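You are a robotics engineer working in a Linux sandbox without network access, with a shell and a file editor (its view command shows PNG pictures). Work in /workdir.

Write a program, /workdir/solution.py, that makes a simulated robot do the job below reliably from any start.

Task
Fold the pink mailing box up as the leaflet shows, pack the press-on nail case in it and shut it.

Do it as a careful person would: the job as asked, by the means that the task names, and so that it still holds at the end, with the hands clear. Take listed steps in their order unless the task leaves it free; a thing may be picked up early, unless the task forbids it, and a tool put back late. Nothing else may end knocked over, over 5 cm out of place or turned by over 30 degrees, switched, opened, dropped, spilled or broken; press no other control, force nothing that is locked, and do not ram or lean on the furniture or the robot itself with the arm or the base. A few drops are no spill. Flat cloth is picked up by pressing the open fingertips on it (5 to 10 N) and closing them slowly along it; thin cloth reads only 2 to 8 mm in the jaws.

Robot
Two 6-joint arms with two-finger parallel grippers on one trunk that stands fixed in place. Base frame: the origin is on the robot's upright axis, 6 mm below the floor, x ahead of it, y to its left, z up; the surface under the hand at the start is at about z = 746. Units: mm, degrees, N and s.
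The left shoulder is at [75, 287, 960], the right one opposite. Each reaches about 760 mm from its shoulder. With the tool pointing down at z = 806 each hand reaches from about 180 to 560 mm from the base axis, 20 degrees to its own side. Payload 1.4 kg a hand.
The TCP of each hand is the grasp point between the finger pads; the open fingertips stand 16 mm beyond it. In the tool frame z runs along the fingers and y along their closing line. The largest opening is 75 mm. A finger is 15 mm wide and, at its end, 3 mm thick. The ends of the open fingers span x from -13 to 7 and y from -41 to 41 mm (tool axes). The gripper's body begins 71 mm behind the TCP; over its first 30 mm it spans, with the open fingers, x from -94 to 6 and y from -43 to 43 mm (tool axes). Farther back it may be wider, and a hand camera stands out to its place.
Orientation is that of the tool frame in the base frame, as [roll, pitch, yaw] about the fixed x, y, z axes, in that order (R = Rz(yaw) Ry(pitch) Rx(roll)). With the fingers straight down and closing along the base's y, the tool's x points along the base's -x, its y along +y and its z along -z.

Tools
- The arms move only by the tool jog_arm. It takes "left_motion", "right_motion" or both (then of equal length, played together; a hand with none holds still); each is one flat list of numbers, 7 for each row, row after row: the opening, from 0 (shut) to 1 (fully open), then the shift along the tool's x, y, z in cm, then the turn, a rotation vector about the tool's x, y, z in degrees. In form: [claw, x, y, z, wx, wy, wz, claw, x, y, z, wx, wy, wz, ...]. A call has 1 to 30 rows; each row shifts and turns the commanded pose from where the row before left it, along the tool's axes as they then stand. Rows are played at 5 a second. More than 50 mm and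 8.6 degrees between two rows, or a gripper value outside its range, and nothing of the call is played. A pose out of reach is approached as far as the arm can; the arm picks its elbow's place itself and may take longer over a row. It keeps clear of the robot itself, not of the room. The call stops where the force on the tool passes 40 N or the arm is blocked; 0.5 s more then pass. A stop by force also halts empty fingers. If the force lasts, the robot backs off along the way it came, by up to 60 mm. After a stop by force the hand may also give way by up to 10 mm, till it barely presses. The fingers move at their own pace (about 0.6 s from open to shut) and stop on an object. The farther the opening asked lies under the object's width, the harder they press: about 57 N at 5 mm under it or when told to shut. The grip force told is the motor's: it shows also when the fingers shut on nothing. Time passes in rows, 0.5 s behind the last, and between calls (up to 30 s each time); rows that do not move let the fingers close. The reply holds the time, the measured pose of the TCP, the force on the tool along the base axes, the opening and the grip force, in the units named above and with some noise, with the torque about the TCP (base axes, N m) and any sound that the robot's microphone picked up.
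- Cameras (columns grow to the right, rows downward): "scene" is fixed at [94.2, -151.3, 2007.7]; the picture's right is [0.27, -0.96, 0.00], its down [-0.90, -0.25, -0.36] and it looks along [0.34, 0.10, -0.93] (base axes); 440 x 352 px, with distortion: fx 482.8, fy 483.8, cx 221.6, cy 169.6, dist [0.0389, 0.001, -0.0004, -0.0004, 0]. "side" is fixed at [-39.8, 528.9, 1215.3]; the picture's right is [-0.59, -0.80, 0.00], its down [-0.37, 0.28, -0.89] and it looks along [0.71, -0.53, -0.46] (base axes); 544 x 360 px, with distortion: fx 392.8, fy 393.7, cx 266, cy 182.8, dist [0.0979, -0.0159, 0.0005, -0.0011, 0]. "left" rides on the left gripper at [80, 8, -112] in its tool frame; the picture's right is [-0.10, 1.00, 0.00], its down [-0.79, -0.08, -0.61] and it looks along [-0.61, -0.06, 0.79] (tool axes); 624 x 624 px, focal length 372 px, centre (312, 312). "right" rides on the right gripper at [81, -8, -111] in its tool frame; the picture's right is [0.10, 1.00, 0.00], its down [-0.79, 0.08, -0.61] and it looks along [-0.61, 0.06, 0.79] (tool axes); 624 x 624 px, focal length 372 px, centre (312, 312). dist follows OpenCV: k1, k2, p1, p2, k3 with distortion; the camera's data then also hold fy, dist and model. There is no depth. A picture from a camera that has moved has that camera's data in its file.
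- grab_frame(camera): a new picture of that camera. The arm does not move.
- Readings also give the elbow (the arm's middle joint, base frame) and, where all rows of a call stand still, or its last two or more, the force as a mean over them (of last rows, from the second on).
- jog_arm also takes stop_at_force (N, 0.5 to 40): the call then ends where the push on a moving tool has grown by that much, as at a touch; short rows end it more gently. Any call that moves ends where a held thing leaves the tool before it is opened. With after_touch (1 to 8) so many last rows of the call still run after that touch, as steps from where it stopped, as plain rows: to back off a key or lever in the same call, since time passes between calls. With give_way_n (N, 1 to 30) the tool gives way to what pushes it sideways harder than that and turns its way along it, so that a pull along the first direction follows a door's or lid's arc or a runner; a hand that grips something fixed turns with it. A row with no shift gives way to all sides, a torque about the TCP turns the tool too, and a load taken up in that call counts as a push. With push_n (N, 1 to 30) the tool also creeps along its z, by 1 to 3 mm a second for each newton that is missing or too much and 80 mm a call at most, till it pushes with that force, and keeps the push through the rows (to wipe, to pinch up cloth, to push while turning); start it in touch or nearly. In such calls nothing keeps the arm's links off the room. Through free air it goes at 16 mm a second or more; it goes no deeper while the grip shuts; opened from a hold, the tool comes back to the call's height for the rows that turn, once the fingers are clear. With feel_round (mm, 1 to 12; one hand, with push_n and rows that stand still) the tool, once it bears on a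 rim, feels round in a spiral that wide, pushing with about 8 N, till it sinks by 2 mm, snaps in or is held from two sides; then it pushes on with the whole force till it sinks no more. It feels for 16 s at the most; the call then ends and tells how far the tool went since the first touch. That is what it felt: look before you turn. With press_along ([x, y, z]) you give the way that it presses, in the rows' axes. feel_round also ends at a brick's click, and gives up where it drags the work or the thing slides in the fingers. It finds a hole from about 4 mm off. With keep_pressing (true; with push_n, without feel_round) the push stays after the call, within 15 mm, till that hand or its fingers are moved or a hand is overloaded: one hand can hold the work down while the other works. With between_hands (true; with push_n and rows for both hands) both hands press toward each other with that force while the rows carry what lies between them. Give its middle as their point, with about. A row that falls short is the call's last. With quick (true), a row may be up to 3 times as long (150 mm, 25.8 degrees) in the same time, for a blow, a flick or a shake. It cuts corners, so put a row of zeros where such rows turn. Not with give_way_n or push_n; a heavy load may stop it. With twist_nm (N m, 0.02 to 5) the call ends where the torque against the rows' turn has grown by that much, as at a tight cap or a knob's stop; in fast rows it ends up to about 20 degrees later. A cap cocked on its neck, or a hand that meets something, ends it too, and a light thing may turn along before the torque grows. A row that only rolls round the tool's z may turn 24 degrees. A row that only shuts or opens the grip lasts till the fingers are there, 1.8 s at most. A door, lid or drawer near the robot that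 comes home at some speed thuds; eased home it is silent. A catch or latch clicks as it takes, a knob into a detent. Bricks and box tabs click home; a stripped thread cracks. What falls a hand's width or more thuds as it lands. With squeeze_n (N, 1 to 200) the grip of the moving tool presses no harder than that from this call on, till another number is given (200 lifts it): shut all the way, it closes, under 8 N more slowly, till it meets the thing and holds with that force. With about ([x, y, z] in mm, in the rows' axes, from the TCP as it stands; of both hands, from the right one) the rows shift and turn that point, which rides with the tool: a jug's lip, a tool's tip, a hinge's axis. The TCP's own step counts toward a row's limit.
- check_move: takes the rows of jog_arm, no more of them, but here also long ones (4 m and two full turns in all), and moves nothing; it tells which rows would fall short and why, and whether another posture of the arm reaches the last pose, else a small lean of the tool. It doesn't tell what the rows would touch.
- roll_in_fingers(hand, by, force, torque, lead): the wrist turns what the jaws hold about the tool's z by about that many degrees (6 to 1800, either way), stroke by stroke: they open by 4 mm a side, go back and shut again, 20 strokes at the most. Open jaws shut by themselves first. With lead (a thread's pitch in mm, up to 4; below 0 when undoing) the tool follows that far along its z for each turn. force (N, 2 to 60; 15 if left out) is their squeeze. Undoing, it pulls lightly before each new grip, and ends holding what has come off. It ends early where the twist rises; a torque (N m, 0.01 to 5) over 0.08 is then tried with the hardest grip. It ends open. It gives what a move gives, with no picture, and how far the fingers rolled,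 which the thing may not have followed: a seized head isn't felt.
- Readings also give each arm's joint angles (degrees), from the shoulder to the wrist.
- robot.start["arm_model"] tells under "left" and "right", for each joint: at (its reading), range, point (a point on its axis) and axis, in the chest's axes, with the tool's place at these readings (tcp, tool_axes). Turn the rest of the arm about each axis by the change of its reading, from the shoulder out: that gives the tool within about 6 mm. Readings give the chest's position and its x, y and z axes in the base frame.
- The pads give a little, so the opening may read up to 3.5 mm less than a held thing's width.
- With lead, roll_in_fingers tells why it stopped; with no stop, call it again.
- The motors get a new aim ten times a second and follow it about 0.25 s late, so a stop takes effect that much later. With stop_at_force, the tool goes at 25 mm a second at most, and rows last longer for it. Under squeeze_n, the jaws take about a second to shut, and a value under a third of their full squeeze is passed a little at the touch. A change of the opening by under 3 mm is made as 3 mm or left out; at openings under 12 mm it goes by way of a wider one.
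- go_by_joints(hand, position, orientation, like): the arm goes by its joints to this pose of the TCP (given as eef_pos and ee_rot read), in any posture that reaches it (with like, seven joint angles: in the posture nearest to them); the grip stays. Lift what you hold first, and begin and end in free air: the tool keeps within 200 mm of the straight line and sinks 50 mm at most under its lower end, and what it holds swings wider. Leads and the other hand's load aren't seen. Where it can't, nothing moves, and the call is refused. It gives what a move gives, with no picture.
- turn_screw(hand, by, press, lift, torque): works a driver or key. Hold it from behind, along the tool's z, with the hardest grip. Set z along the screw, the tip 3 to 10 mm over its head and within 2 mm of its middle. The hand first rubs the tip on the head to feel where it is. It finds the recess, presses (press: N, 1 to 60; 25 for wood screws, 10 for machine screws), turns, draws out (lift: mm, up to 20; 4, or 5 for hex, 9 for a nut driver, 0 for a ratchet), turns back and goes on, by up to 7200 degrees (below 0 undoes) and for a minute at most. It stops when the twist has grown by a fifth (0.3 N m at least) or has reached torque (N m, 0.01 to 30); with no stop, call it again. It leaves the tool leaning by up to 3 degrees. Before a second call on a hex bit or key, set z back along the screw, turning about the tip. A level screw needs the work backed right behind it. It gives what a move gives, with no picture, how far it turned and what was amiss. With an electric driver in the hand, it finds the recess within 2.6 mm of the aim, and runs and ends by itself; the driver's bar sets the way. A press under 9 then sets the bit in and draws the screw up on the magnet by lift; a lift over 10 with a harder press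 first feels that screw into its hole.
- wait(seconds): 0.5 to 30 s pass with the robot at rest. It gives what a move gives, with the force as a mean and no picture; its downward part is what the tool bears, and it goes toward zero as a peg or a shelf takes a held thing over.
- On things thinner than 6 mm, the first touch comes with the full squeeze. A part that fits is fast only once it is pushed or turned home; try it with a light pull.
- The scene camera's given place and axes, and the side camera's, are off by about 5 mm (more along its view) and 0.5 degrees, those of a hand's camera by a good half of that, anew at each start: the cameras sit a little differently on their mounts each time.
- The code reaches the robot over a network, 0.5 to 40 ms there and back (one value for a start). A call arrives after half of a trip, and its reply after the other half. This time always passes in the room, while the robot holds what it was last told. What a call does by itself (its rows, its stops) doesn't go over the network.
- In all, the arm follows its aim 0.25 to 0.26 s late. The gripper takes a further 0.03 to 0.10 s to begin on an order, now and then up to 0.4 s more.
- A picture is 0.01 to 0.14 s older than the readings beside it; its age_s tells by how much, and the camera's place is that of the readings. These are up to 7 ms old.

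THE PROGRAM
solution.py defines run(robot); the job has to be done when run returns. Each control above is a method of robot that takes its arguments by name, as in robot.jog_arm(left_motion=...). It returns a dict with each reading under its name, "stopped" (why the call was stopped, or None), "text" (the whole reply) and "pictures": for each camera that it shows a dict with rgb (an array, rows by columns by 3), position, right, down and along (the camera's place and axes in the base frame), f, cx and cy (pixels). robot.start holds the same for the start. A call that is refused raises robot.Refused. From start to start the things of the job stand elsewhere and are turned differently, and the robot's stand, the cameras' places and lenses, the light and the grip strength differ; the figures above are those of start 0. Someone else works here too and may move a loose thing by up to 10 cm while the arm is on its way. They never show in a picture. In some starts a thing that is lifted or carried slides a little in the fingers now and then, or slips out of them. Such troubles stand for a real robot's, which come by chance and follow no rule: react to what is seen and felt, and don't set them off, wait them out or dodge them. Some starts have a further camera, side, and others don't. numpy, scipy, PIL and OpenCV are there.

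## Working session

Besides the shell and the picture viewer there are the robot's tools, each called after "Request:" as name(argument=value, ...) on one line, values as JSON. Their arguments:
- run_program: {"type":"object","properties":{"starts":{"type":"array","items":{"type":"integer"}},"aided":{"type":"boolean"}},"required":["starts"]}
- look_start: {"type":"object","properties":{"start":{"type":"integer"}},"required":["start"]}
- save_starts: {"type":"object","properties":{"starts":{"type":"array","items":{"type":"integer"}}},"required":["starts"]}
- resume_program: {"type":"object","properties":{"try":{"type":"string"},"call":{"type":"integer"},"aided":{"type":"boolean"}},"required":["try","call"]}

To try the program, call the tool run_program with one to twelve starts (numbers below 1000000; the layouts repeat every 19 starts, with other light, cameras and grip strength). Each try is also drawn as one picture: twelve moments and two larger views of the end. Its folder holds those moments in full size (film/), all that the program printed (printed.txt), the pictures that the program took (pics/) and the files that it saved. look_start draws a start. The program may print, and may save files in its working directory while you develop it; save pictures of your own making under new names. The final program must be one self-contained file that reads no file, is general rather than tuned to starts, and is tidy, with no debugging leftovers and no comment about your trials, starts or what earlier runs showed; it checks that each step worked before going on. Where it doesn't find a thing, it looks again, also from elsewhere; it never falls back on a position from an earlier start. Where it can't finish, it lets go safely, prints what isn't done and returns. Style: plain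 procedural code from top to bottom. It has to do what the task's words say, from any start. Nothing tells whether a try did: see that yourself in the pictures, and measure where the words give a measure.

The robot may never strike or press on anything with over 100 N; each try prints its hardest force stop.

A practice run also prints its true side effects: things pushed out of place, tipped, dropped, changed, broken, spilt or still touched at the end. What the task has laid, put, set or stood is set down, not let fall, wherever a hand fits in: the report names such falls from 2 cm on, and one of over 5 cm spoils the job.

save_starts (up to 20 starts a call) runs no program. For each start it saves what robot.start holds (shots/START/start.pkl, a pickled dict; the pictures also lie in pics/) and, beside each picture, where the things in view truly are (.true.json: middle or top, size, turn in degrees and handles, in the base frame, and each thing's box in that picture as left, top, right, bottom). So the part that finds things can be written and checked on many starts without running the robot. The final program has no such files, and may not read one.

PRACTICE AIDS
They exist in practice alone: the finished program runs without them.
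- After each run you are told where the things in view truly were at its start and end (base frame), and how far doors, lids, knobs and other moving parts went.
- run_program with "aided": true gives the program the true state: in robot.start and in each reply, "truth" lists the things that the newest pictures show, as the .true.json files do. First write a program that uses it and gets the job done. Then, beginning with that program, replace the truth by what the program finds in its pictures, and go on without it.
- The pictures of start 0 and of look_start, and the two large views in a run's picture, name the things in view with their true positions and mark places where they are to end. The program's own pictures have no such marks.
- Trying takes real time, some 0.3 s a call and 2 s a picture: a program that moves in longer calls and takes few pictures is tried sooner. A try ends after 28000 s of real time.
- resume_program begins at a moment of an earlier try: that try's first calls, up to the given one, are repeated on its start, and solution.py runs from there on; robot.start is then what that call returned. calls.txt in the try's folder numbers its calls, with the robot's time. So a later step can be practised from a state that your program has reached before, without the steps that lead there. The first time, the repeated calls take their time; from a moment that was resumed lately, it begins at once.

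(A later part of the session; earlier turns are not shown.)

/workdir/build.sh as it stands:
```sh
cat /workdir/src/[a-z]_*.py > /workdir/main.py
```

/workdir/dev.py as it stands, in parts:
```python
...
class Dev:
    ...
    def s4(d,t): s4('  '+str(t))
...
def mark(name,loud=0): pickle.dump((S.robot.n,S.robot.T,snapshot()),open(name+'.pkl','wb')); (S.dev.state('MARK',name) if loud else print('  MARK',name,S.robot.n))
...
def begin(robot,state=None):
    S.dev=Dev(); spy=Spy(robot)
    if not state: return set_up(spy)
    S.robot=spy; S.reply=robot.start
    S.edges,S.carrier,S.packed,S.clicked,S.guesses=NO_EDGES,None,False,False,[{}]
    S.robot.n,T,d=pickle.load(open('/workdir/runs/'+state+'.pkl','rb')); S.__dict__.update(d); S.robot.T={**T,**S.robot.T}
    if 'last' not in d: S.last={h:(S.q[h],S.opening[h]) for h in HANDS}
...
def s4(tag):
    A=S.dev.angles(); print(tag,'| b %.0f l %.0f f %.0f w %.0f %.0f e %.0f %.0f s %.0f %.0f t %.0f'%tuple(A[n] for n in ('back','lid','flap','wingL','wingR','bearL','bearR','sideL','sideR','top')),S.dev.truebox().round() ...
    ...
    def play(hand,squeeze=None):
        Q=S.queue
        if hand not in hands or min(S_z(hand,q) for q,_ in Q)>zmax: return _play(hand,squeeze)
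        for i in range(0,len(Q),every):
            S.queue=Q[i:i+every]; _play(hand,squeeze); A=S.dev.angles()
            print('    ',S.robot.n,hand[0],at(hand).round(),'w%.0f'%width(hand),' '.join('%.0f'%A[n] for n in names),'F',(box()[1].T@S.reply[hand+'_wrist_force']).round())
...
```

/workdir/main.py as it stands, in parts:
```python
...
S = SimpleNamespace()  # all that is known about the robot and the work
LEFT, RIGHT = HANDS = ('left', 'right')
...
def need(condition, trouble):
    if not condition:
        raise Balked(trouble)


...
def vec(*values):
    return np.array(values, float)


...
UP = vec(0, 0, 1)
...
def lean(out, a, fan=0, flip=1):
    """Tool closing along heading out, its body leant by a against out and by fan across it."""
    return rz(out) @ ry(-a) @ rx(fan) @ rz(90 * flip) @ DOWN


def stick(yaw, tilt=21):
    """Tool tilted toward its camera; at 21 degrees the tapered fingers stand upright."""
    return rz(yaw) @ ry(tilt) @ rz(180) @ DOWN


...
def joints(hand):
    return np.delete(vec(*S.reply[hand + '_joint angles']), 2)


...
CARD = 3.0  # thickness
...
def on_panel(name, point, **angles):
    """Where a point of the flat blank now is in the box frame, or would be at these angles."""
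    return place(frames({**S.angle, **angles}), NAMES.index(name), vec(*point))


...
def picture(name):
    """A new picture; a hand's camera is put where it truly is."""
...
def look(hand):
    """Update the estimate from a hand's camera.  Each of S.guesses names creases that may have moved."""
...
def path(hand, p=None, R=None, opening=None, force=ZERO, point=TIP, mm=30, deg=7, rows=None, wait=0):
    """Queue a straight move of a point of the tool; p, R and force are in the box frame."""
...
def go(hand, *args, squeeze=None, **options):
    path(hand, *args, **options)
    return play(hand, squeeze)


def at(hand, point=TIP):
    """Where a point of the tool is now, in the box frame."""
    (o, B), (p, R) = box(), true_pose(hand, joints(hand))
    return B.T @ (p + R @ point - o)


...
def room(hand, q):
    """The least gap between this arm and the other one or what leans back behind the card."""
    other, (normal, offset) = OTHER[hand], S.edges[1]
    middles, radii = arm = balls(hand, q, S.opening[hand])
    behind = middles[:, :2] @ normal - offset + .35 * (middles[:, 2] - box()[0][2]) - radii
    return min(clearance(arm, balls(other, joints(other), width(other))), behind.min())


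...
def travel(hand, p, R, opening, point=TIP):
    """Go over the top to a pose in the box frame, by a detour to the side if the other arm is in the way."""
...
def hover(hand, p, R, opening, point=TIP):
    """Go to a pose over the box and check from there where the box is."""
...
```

Request:
resume_program(try="066_start9", call=259, aided=true)

```text
start 9: the program ran to its end; ended at 821 s after 171 calls; force stops 0; side effects: none; picture: runs/067_start9/film.png
truly, at the start (base frame, mm): pink mailing box middle [426.0, -8.0, 732.0], turned 30.0 degrees; press-on nail case middle [610.0, -260.0, 741.0], turned 13.0 degrees; pink mailing box inside top [425.0, -6.0, 733.0], turned 30.0 degrees; pink mailing box lid middle [337.0, 145.0, 732.0], turned to 0.0 degrees (shut 90.0, open 0.0); pink mailing box back wall middle [380.0, 71.0, 732.0], turned to -0.0 degrees (shut 90.0, open 0.0); pink mailing box left lid wing middle [251.0, 98.0, 732.0], turned to 0.0 degrees (shut 90.0, open 0.0); pink mailing box left back ear middle [287.0, 16.0, 732.0], turned to 0.0 degrees (shut 90.0, open 0.0); pink mailing box lid flap middle [297.0, 215.0, 732.0], turned to 0.0 degrees (shut 90.0, open 0.0); pink mailing box left side middle [332.0, -62.0, 732.0], turned to 0.0 degrees (shut 90.0, open 0.0); pink mailing box right lid wing middle [421.0, 196.0, 732.0], turned to 0.0 degrees (shut 90.0, open 0.0); pink mailing box right back ear middle [474.0, 124.0, 732.0], turned to 0.0 degrees (shut 90.0, open 0.0); pink mailing box right side middle [519.0, 47.0, 732.0], turned to 0.0 degrees (shut 90.0, open 0.0); pink mailing box front wall middle [471.0, -86.0, 732.0], turned to -0.0 degrees (shut 90.0, open 0.0); pink mailing box left front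 ear middle [379.0, -142.0, 732.0], turned to -0.0 degrees (shut 90.0, open 0.0); pink mailing box wall top middle [484.0, -108.0, 732.0], turned to -0.0 degrees (shut 90.0, open 0.0); pink mailing box right front ear middle [566.0, -34.0, 732.0], turned to -0.0 degrees (shut 90.0, open 0.0)
truly, at the end (base frame, mm): pink mailing box middle [409.0, 5.0, 732.0], turned 16.0 degrees; press-on nail case middle [412.0, 1.0, 744.0], turned 16.0 degrees; pink mailing box inside top [409.0, 7.0, 733.0], turned 16.0 degrees; pink mailing box lid flap middle [344.0, 235.0, 749.0], turned to 95.1 degrees (shut 90.0, open 0.0); pink mailing box left lid wing middle [283.0, 155.0, 748.0], turned to 95.4 degrees (shut 90.0, open 0.0); pink mailing box lid middle [361.0, 175.0, 732.0], turned to -0.0 degrees (shut 90.0, open 0.0); pink mailing box right lid wing middle [437.0, 199.0, 748.0], turned to 97.0 degrees (shut 90.0, open 0.0); pink mailing box left front ear middle [371.0, -74.0, 752.0], turned to 89.6 degrees (shut 90.0, open 0.0); pink mailing box back wall middle [384.0, 92.0, 732.0], turned to 0.0 degrees (shut 90.0, open 0.0); pink mailing box wall top middle [427.0, -58.0, 775.0], turned to 83.6 degrees (shut 90.0, open 0.0); pink mailing box left back ear middle [332.0, 50.0, 752.0], turned to 94.3 degrees (shut 90.0, open 0.0); pink mailing box right back ear middle [452.0, 84.0, 754.0], turned to 93.0 degrees (shut 90.0, open 0.0); pink mailing box front wall middle [428.0, -62.0, 753.0], turned to 89.4 degrees (shut 90.0, open 0.0); pink mailing box inner wall middle [426.0, -55.0, 754.0], turned to 95.4 degrees (shut 90.0, open 0.0); pink mailing box left side middle [326.0, -18.0, 753.0], turned to 91.8 degrees (shut 90.0, open 0.0); pink mailing box right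 side middle [493.0, 29.0, 753.0], turned to 88.8 degrees (shut 90.0, open 0.0)
truly, parts that move: pink mailing box lid turns from 90 (shut) to 0 (open) degrees: 0 at the start, 0 to 0.1 on the way, -0 at the end; pink mailing box back wall turns from 90 (shut) to 0 (open) degrees: -0 at the start, -0.2 to 0.7 on the way, 0 at the end; pink mailing box left lid wing turns from 90 (shut) to 0 (open) degrees: 0 at the start, 0 to 172 on the way, 95.4 at the end; pink mailing box left back ear turns from 90 (shut) to 0 (open) degrees: 0 at the start, 0 to 94.6 on the way, 94.3 at the end; pink mailing box lid flap turns from 90 (shut) to 0 (open) degrees: 0 at the start, 0 to 172 on the way, 95.1 at the end; pink mailing box left side turns from 90 (shut) to 0 (open) degrees: 0 at the start, 0 to 91.8 on the way, 91.8 at the end; pink mailing box right lid wing turns from 90 (shut) to 0 (open) degrees: 0 at the start, 0 to 172 on the way, 97 at the end; pink mailing box right back ear turns from 90 (shut) to 0 (open) degrees: 0 at the start, 0 to 93.3 on the way, 93 at the end
```

```bash
cd /workdir && cat runs/067*/dev.txt | cut -c1-200
```

```text
  drew l 5/5 [-86.8   0.   18.5]  w2.4
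   to [410.   0.  15.] #267 [404.   3. 730.  15.] est [ 5. -2.  1.  0.] front=89(90) top=84(90) inner=95(90) sideL=90(88) fearL=90(90) bearL=94(94) sideR=89(89) fearR=90(90) bearR=93(94)
  wingL l fan0 est 0 true 0 
  wingL l fan0 est 8 true 19  [ 2.7 -2.2] 0/42 0/42 0/42 L21 0/33 0/33 19/32 46/31
  wingL l fan0 est 27 true 29  [ 0.1 -2.6] L-5 19/34 19/34 37/33 63/30
  wingL l fan0 est 36 true 36  [ 0.5 -2.3] L-3 30/32 30/32 47/29 76/27
  wingL l fan0 est 96 true 96  49/59 91/40 104/37 115/34 125/30 132/27 147/21 159/17 172/14
  MARK s11 309
  done the left wing #309 [383.  -7. 730.  17.] est [ 4. -3.  2.  0.] front=89(90) top=84(90) inner=95(90) sideL=90(91) fearL=90(90) bearL=94(95) wingL=96(96) sideR=89(89) fearR=90(90) bearR=93(94)
  drew l 4/4 [-86.3   0.   18.5]  w2.4
   to [410.   0.  15.] #316 [406.  -1. 730.  15.] est [ 4. -1.  2.  1.] front=89(89) top=84(90) inner=95(90) sideL=92(92) fearL=90(90) bearL=94(95) wingL=96(96) sideR=89(89) fearR=90(90) bearR=93(94)
  wingR l fan0 est 0 true 0 
  wingR l fan0 est 10 true 11  [-4.3 -3.9] 0/42 0/42 0/42 0/42 L21 1/37 0/37 21/36 11/11
  wingR l fan0 est 21 true 23  [-4.2 -3.1] L-1 13/35 13/35 28/32 55/31
  wingR l fan0 est 34 true 33  [-3.3 -3.1] L0 25/35 25/32 41/30 69/29
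  wingR l fan0 est 52 true 52  [-4.1 -3.1] L2 38/32 63/19 104/3
  wingR l fan0 est 98 true 97  73/55 99/45 124/39 129/36 134/32 140/29 152/22 162/19 172/16
  MARK s12 366
  done the right wing #366 [422.   6. 730.  16.] est [ 3. -1.  2. -0.] front=89(89) top=84(90) inner=95(90) sideL=92(92) fearL=90(90) bearL=94(95) wingL=95(95) sideR=89(89) fearR=90(90) bearR=93(93) w
  drew l 3/3 [-86.    0.   18.5]  w2.5
   to [410.   0.  15.] #373 [409.   4. 730.  15.] est [ 2. -2.  2.  0.] front=89(90) top=84(90) inner=95(90) sideL=92(93) fearL=90(90) bearL=94(94) wingL=95(95) sideR=89(89) fearR=90(90) bearR=93(93) 
  flap l fan0 est 0 true 0 
  flap l fan0 est 19 true 18  [ 1.3 -2.4] 0/43 0/43 L7 0/34 0/34 19/34 45/32
  flap l fan0 est 30 true 29  [-0.7 -2.8] L-1 18/34 18/34 35/34 62/30
  flap l fan0 est 38 true 37  [-1.2 -2.7] L-1 30/30 30/29 47/29 76/27
  flap l fan0 est 95 true 95  58/54 94/39 109/36 113/35 124/31 131/27 147/20 159/17 172/14
  MARK s13 414
  done the lid's flap #414 [407.  30. 730.  16.] est [ 4. -3.  2.  0.] front=89(90) top=84(90) inner=95(90) flap=95(95) sideL=92(93) fearL=90(90) bearL=94(94) wingL=95(96) sideR=89(88) fearR=90(90) be
  drew l 4/4 [-85.7   0.   18.5]  w2.5
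   to [410.   0.  15.] #421 [409.   5. 730.  16.] est [ 2. -4.  2. -0.] front=89(90) top=84(90) inner=95(90) flap=95(95) sideL=92(92) fearL=90(90) bearL=94(94) wingL=95(96) sideR=89(88) fearR=90(90) b
  case r 1.00 [-5.7  6.9  0. ] [-0.9 -2.5  0. ]
  MARK s14 430
  done packing the case #430 [409.   5. 730.  16.] est [ 2. -4.  2. -0.] front=89(90) top=84(90) inner=95(90) flap=95(95) sideL=92(92) fearL=90(90) bearL=94(94) wingL=95(96) sideR=89(88) fearR=90(90) 
```

```bash
cd /workdir && cat > src/h_lid.py <<'E'


# ---------------------------------------------------------------- the lid

def lift_lid():
    """Lift the lid by a wing till a finger fits under it."""
    def grip(a):
        return on_panel('wingR', (100, 195, CARD / 2), back=a, wingR=90), stick(90, 25 - .9 * a)

    p, R = grip(S.angle['back'])
    hover(LEFT, p + 55 * UP, R, 44)
    path(LEFT, p, mm=14)
    go(LEFT, opening=0, wait=2, squeeze=15)
    for a in np.linspace(S.angle['back'], 50, 12):
        path(LEFT, *grip(a), rows=1)
    play(LEFT)
    S.dev.s4('lifted')  #dev
    go(LEFT, opening=44, wait=2, squeeze=30)
    go(LEFT, at(LEFT) + 50 * UP, R)
    S.guesses = [dict(back=a, lid=0) for a in (0, 12, 24)]
    need(look(LEFT), 'the box is not where it was')
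    S.dev.s4('let go')  #dev
E
sh build.sh; cat > solution.py <<'E'
import sys; sys.path.insert(0,'/workdir')
from dev import *
@guard
def run(robot):
    begin(robot,'067_start9/s14'); S.dev.verbose=1
    R=lean(-90,-35,10,1); p=vec(0,-8,25)
    hover(RIGHT,p+55*UP,R,0); path(RIGHT,p+UP,mm=12,wait=1); go(RIGHT,p,force=-14*UP,rows=3)
    lift_lid(); mark('lifted',1)
    def pose(t): return on_panel('lid',(0,212,-4),back=min(t,90),lid=max(0,t-90)), lean(90,np.interp(t,(60,170),(-48,-15)),-10,-1)
    S.height=150
    travel(LEFT,vec(0,285,40),pose(0)[1],0)
    go(LEFT,vec(0,255,15)); go(LEFT,vec(0,210,15),mm=15); s4('under'); mark('under')
    for t in range(10,131,10):
        go(LEFT,*pose(t),rows=2); s4('%d %s r%.0f'%(t,(at(LEFT)-pose(t)[0]).round(),room(LEFT,joints(LEFT))))
    mark('t130'); picture('scene'); picture('right')
E
```

```text
(no output)
```

Request:
resume_program(try="067_start9", call=430, aided=true)

```text
start 9: the program ran to its end; ended at 823 s after 3 calls; force stops 0; side effects: nail case was dropped, not set down; press-on nail case was let fall 6 cm into its place; picture: runs/068_start9/film.png
truly, at the start (base frame, mm): pink mailing box middle [426.0, -8.0, 732.0], turned 30.0 degrees; press-on nail case middle [610.0, -260.0, 741.0], turned 13.0 degrees; pink mailing box inside top [425.0, -6.0, 733.0], turned 30.0 degrees; pink mailing box lid middle [337.0, 145.0, 732.0], turned to 0.0 degrees (shut 90.0, open 0.0); pink mailing box back wall middle [380.0, 71.0, 732.0], turned to -0.0 degrees (shut 90.0, open 0.0); pink mailing box left lid wing middle [251.0, 98.0, 732.0], turned to 0.0 degrees (shut 90.0, open 0.0); pink mailing box left back ear middle [287.0, 16.0, 732.0], turned to 0.0 degrees (shut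 90.0, open 0.0); pink mailing box lid flap middle [297.0, 215.0, 732.0], turned to 0.0 degrees (shut 90.0, open 0.0); pink mailing box left side middle [332.0, -62.0, 732.0], turned to 0.0 degrees (shut 90.0, open 0.0); pink mailing box right lid wing middle [421.0, 196.0, 732.0], turned to 0.0 degrees (shut 90.0, open 0.0); pink mailing box right back ear middle [474.0, 124.0, 732.0], turned to 0.0 degrees (shut 90.0, open 0.0); pink mailing box right side middle [519.0, 47.0, 732.0], turned to 0.0 degrees (shut 90.0, open 0.0); pink mailing box front wall middle [471.0, -86.0, 732.0], turned to -0.0 degrees (shut 90.0, open 0.0); pink mailing box left front ear middle [379.0, -142.0, 732.0], turned to -0.0 degrees (shut 90.0, open 0.0); pink mailing box wall top middle [484.0, -108.0, 732.0], turned to -0.0 degrees (shut 90.0, open 0.0); pink mailing box right front ear middle [566.0, -34.0, 732.0], turned to -0.0 degrees (shut 90.0, open 0.0)
truly, at the end (base frame, mm): pink mailing box middle [409.0, 5.0, 732.0], turned 16.0 degrees; press-on nail case middle [592.0, -229.0, 741.0], turned 13.0 degrees; pink mailing box inside top [409.0, 6.0, 733.0], turned 16.0 degrees; pink mailing box lid flap middle [344.0, 234.0, 749.0], turned to 95.1 degrees (shut 90.0, open 0.0); pink mailing box left lid wing middle [283.0, 155.0, 748.0], turned to 95.4 degrees (shut 90.0, open 0.0); pink mailing box right lid wing middle [437.0, 199.0, 748.0], turned to 97.0 degrees (shut 90.0, open 0.0); pink mailing box lid middle [361.0, 174.0, 732.0], turned to 0.0 degrees (shut 90.0, open 0.0); pink mailing box back wall middle [384.0, 92.0, 732.0], turned to -0.0 degrees (shut 90.0, open 0.0); pink mailing box left back ear middle [332.0, 49.0, 752.0], turned to 94.3 degrees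 (shut 90.0, open 0.0); pink mailing box right back ear middle [452.0, 84.0, 754.0], turned to 93.0 degrees (shut 90.0, open 0.0); teal towel middle [423.0, 582.0, 759.0], its own corners [[325.0, 667.0, 731.0], [441.0, 582.0, 731.0], [557.0, 582.0, 731.0], [366.0, 616.0, 795.0]], 17% lying open; pink mailing box wall top middle [427.0, -59.0, 775.0], turned to 83.6 degrees (shut 90.0, open 0.0); pink mailing box front wall middle [428.0, -62.0, 753.0], turned to 89.4 degrees (shut 90.0, open 0.0); pink mailing box right front ear middle [485.0, -42.0, 754.0], turned to 89.5 degrees (shut 90.0, open 0.0); pink mailing box left side middle [326.0, -19.0, 753.0], turned to 91.8 degrees (shut 90.0, open 0.0); pink mailing box inner wall middle [426.0, -55.0, 754.0], turned to 95.4 degrees (shut 90.0, open 0.0)
truly, parts that move: pink mailing box lid turns from 90 (shut) to 0 (open) degrees: 0 at the start, 0 to 0.1 on the way, 0 at the end; pink mailing box back wall turns from 90 (shut) to 0 (open) degrees: -0 at the start, -0.2 to 0.2 on the way, -0 at the end; pink mailing box left lid wing turns from 90 (shut) to 0 (open) degrees: 0 at the start, 0 to 172 on the way, 95.4 at the end; pink mailing box left back ear turns from 90 (shut) to 0 (open) degrees: 0 at the start, 0 to 94.5 on the way, 94.3 at the end; pink mailing box lid flap turns from 90 (shut) to 0 (open) degrees: 0 at the start, 0 to 172 on the way, 95.1 at the end; pink mailing box left side turns from 90 (shut) to 0 (open) degrees: 0 at the start, 0 to 91.8 on the way, 91.8 at the end; pink mailing box right lid wing turns from 90 (shut) to 0 (open) degrees: 0 at the start, 0 to 172 on the way, 97 at the end; pink mailing box right back ear turns from 90 (shut) to 0 (open) degrees: 0 at the start, 0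 to 93.2 on the way, 93 at the end
IGHT,p+UP,mm=12,wait=1); go(RIGHT,p,force=-14*UP,rows=3)
    ~~~~~^^^^^^^^^^^^^^^^^^^
  File "/workdir/main.py", line 768, in hover
    travel(hand, p, R, opening, point)
    ~~~~~~^^^^^^^^^^^^^^^^^^^^^^^^^^^^
  File "/workdir/main.py", line 763, in travel
    play(hand, 30)
    ~~~~^^^^^^^^^^
  File "/workdir/main.py", line 683, in play
    raise Balked(f'{hand} hand, {trouble}')
main.Balked: right hand, row 2 (row 2: joint 4 at its end (1 is at the shoulder); short by 20.0 mm and 2.0 degrees)
```

```bash
cd /workdir && grep "^  " runs/068*/dev.txt | cut -c1-200
```

```text
  stop 433 row 2 (row 2: joint 4 at its end (1 is at the shoulder); short by 20.0 mm and 2.0 degrees)
    ~~~~~^^^^^^^^^^^^^^^^^^^
  File "/workdir/main.py", line 768, in hover
    travel(hand, p, R, opening, point)
    ~~~~~~^^^^^^^^^^^^^^^^^^^^^^^^^^^^
  File "/workdir/main.py", line 763, in travel
    play(hand, 30)
    ~~~~^^^^^^^^^^
  File "/workdir/main.py", line 683, in play
    raise Balked(f'{hand} hand, {trouble}')
```

```bash
cd /workdir && sed -i "s#begin(robot,'067_start9/s14'); S.dev.verbose=1#begin(robot,'067_start9/s13'); todo(14); S.dev.verbose=1#" solution.py
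```

```text
(no output)
```

Request:
resume_program(try="067_start9", call=414, aided=true)

```text
start 9: the program ran to its end; ended at 894 s after 57 calls; force stops 0; side effects: nail box lid is still touched; nail case is still touched; picture: runs/069_start9/film.png
truly, at the start (base frame, mm): pink mailing box middle [426.0, -8.0, 732.0], turned 30.0 degrees; press-on nail case middle [610.0, -260.0, 741.0], turned 13.0 degrees; pink mailing box inside top [425.0, -6.0, 733.0], turned 30.0 degrees; pink mailing box lid middle [337.0, 145.0, 732.0], turned to 0.0 degrees (shut 90.0, open 0.0); pink mailing box back wall middle [380.0, 71.0, 732.0], turned to -0.0 degrees (shut 90.0, open 0.0); pink mailing box left lid wing middle [251.0, 98.0, 732.0], turned to 0.0 degrees (shut 90.0, open 0.0); pink mailing box left back ear middle [287.0, 16.0, 732.0], turned to 0.0 degrees (shut 90.0, open 0.0); pink mailing box lid flap middle [297.0, 215.0, 732.0], turned to 0.0 degrees (shut 90.0, open 0.0); pink mailing box left side middle [332.0, -62.0, 732.0], turned to 0.0 degrees (shut 90.0, open 0.0); pink mailing box right lid wing middle [421.0, 196.0, 732.0], turned to 0.0 degrees (shut 90.0, open 0.0); pink mailing box right back ear middle [474.0, 124.0, 732.0], turned to 0.0 degrees (shut 90.0, open 0.0); pink mailing box right side middle [519.0, 47.0, 732.0], turned to 0.0 degrees (shut 90.0, open 0.0); pink mailing box front wall middle [471.0, -86.0, 732.0], turned to -0.0 degrees (shut 90.0, open 0.0); pink mailing box left front ear middle [379.0, -142.0, 732.0], turned to -0.0 degrees (shut 90.0, open 0.0); pink mailing box wall top middle [484.0, -108.0, 732.0], turned to -0.0 degrees (shut 90.0, open 0.0); pink mailing box right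 front ear middle [566.0, -34.0, 732.0], turned to -0.0 degrees (shut 90.0, open 0.0)
truly, at the end (base frame, mm): pink mailing box middle [410.0, 4.0, 732.0], turned 16.0 degrees; press-on nail case middle [409.0, 4.0, 744.0], turned 13.0 degrees; pink mailing box inside top [409.0, 5.0, 733.0], turned 16.0 degrees; pink mailing box lid middle [401.0, 35.0, 828.0], turned to 33.5 degrees (shut 90.0, open 0.0); pink mailing box lid flap middle [414.0, -13.0, 870.0], turned to 94.9 degrees (shut 90.0, open 0.0); pink mailing box inner wall middle [427.0, -56.0, 754.0], turned to 95.4 degrees (shut 90.0, open 0.0); pink mailing box wall top middle [428.0, -60.0, 775.0], turned to 83.6 degrees (shut 90.0, open 0.0); pink mailing box front wall middle [428.0, -63.0, 753.0], turned to 89.4 degrees (shut 90.0, open 0.0); pink mailing box left front ear middle [371.0, -76.0, 752.0], turned to 89.6 degrees (shut 90.0, open 0.0); pink mailing box left side middle [327.0, -20.0, 753.0], turned to 91.8 degrees (shut 90.0, open 0.0); pink mailing box right front ear middle [485.0, -44.0, 754.0], turned to 89.5 degrees (shut 90.0, open 0.0); pink mailing box back wall middle [391.0, 70.0, 753.0], turned to 90.7 degrees (shut 90.0, open 0.0); pink mailing box left lid wing middle [327.0, -1.0, 821.0], turned to 95.3 degrees (shut 90.0, open 0.0); pink mailing box right side middle [493.0, 27.0, 753.0], turned to 88.8 degrees (shut 90.0, open 0.0); pink mailing box right lid wing middle [484.0, 43.0, 821.0], turned to 89.4 degrees (shut 90.0, open 0.0); pink mailing box left back ear middle [333.0, 48.0, 752.0], turned to 94.3 degrees (shut 90.0, open 0.0)
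truly, parts that move: pink mailing box lid turns from 90 (shut) to 0 (open) degrees: 0 at the start, -5 to 33.5 on the way, 33.5 at the end; pink mailing box back wall turns from 90 (shut) to 0 (open) degrees: -0 at the start, -0.2 to 90.7 on the way, 90.7 at the end; pink mailing box left lid wing turns from 90 (shut) to 0 (open) degrees: 0 at the start, 0 to 172 on the way, 95.3 at the end; pink mailing box left back ear turns from 90 (shut) to 0 (open) degrees: 0 at the start, 0 to 94.5 on the way, 94.3 at the end; pink mailing box lid flap turns from 90 (shut) to 0 (open) degrees: 0 at the start, 0 to 172 on the way, 94.9 at the end; pink mailing box left side turns from 90 (shut) to 0 (open) degrees: 0 at the start, 0 to 91.8 on the way, 91.8 at the end; pink mailing box right lid wing turns from 90 (shut) to 0 (open) degrees: 0 at the start, 0 to 172 on the way, 89.4 at the end; pink mailing box right back ear turns from 90 (shut) to 0 (open) degrees: 0 at the start, 0 to 93.2 on the way, 93 at the end
Trouble with packing the case: right hand, stopped in row 6 (right hand): the held thing left the tool; the commanded pose is now the measured one
MARK lifted #453 [409.   4. 730.  16.] est [4. 0. 2. 0.] front=89(90) top=84(90) inner=95(90) back=9(9) flap=95(98) sideL=92(93) fearL=90(90) bearL=94(94) wingL=95(96) sideR=89(91) fearR=90(89) bearR=
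under | b 8 l -5 f 95 w 95 89 e 94 93 s 92 89 t 84 [410.   4. 730.  16.]
10 [ -3.  18. -13.] r105 | b 9 l -4 f 95 w 95 89 e 94 93 s 92 89 t 84 [410.   4. 730.  16.]
20 [-5. 12. -9.] r118 | b 18 l 1 f 95 w 95 89 e 94 93 s 92 89 t 84 [410.   4. 730.  16.]
30 [ 1.  5. -2.] r125 | b 18 l 5 f 95 w 95 89 e 94 93 s 92 89 t 84 [410.   4. 730.  16.]
40 [-0.  2. -1.] r137 | b 34 l 8 f 95 w 95 89 e 94 93 s 92 89 t 84 [410.   4. 730.  16.]
50 [ 0.  4. -2.] r148 | b 40 l 10 f 95 w 95 89 e 94 93 s 92 89 t 84 [410.   4. 730.  16.]
60 [-1.  5. -3.] r159 | b 48 l 10 f 95 w 95 89 e 94 93 s 92 89 t 84 [410.   4. 730.  16.]
70 [-1.  5. -2.] r144 | b 59 l 10 f 95 w 95 89 e 94 93 s 92 89 t 84 [410.   4. 730.  16.]
80 [ 1.  4. -4.] r120 | b 69 l 10 f 95 w 95 89 e 94 93 s 92 89 t 84 [410.   4. 730.  16.]
90 [ 0.  4. -4.] r96 | b 79 l 10 f 95 w 95 89 e 94 93 s 92 89 t 84 [410.   4. 730.  16.]
100 [-0.  4. -4.] r79 | b 86 l 10 f 95 w 95 89 e 94 93 s 92 89 t 84 [410.   4. 730.  16.]
110 [-1.  6. -4.] r63 | b 91 l 13 f 95 w 95 89 e 94 93 s 92 89 t 84 [410.   4. 730.  16.]
120 [ 1.  6. -4.] r46 | b 91 l 23 f 95 w 95 89 e 94 93 s 92 89 t 84 [410.   4. 730.  16.]
130 [ 1.  6. -2.] r30 | b 91 l 34 f 95 w 95 89 e 94 93 s 92 89 t 84 [410.   4. 730.  16.]
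```

```bash
cd /workdir && grep "^  " runs/069*/dev.txt | cut -c1-130
```

```text
  drew l 4/4 [-85.7   0.   18.5]  w2.7
   to [410.   0.  15.] #421 [410.   4. 730.  16.] est [ 1. -2.  2.  0.] front=89(90) top=84(90) inner=95(90) flap=95(95) sideL=92(
  case r 0.99 [-5.9  6.7  2. ] [-1.1 -2.7  2. ]
  stop 429 stopped in row 6 (right hand): the held thing left the tool; the commanded pose is now the measured one
  trouble #429 [410.   4. 730.  16.] est [ 1. -2.  2.  0.] front=89(90) top=84(90) inner=95(90) flap=95(95) sideL=92(92) fearL=90(
  case r 1.00 [-5.1  8.8  3. ] [ 0.4 -1.   3. ]
  MARK s14 443
  done packing the case #443 [409.   4. 730.  16.] est [3. 0. 2. 0.] front=89(90) top=84(90) inner=95(90) flap=95(96) sideL=92(94)
  look 445 r 0.89 315 [ 0.7  1.7 -0.3  0.   0.   0. ]
  look 448 l 0.95 241 [-0.4 -2.9 -0.2  0.1 -0.1 -0.1]
  unreachable 449 l -1
  lifted | b 41 l 6 f 95 w 95 90 e 94 93 s 92 89 t 84 [409.   4. 730.  16.]
  look 453 l 0.98 199 [ 0.9 -0.2  0.7 -0.1  0.1  0.1]
  let go | b 9 l -2 f 95 w 95 89 e 94 93 s 92 89 t 84 [409.   4. 730.  16.]
  MARK under 456
  MARK t130 469
```

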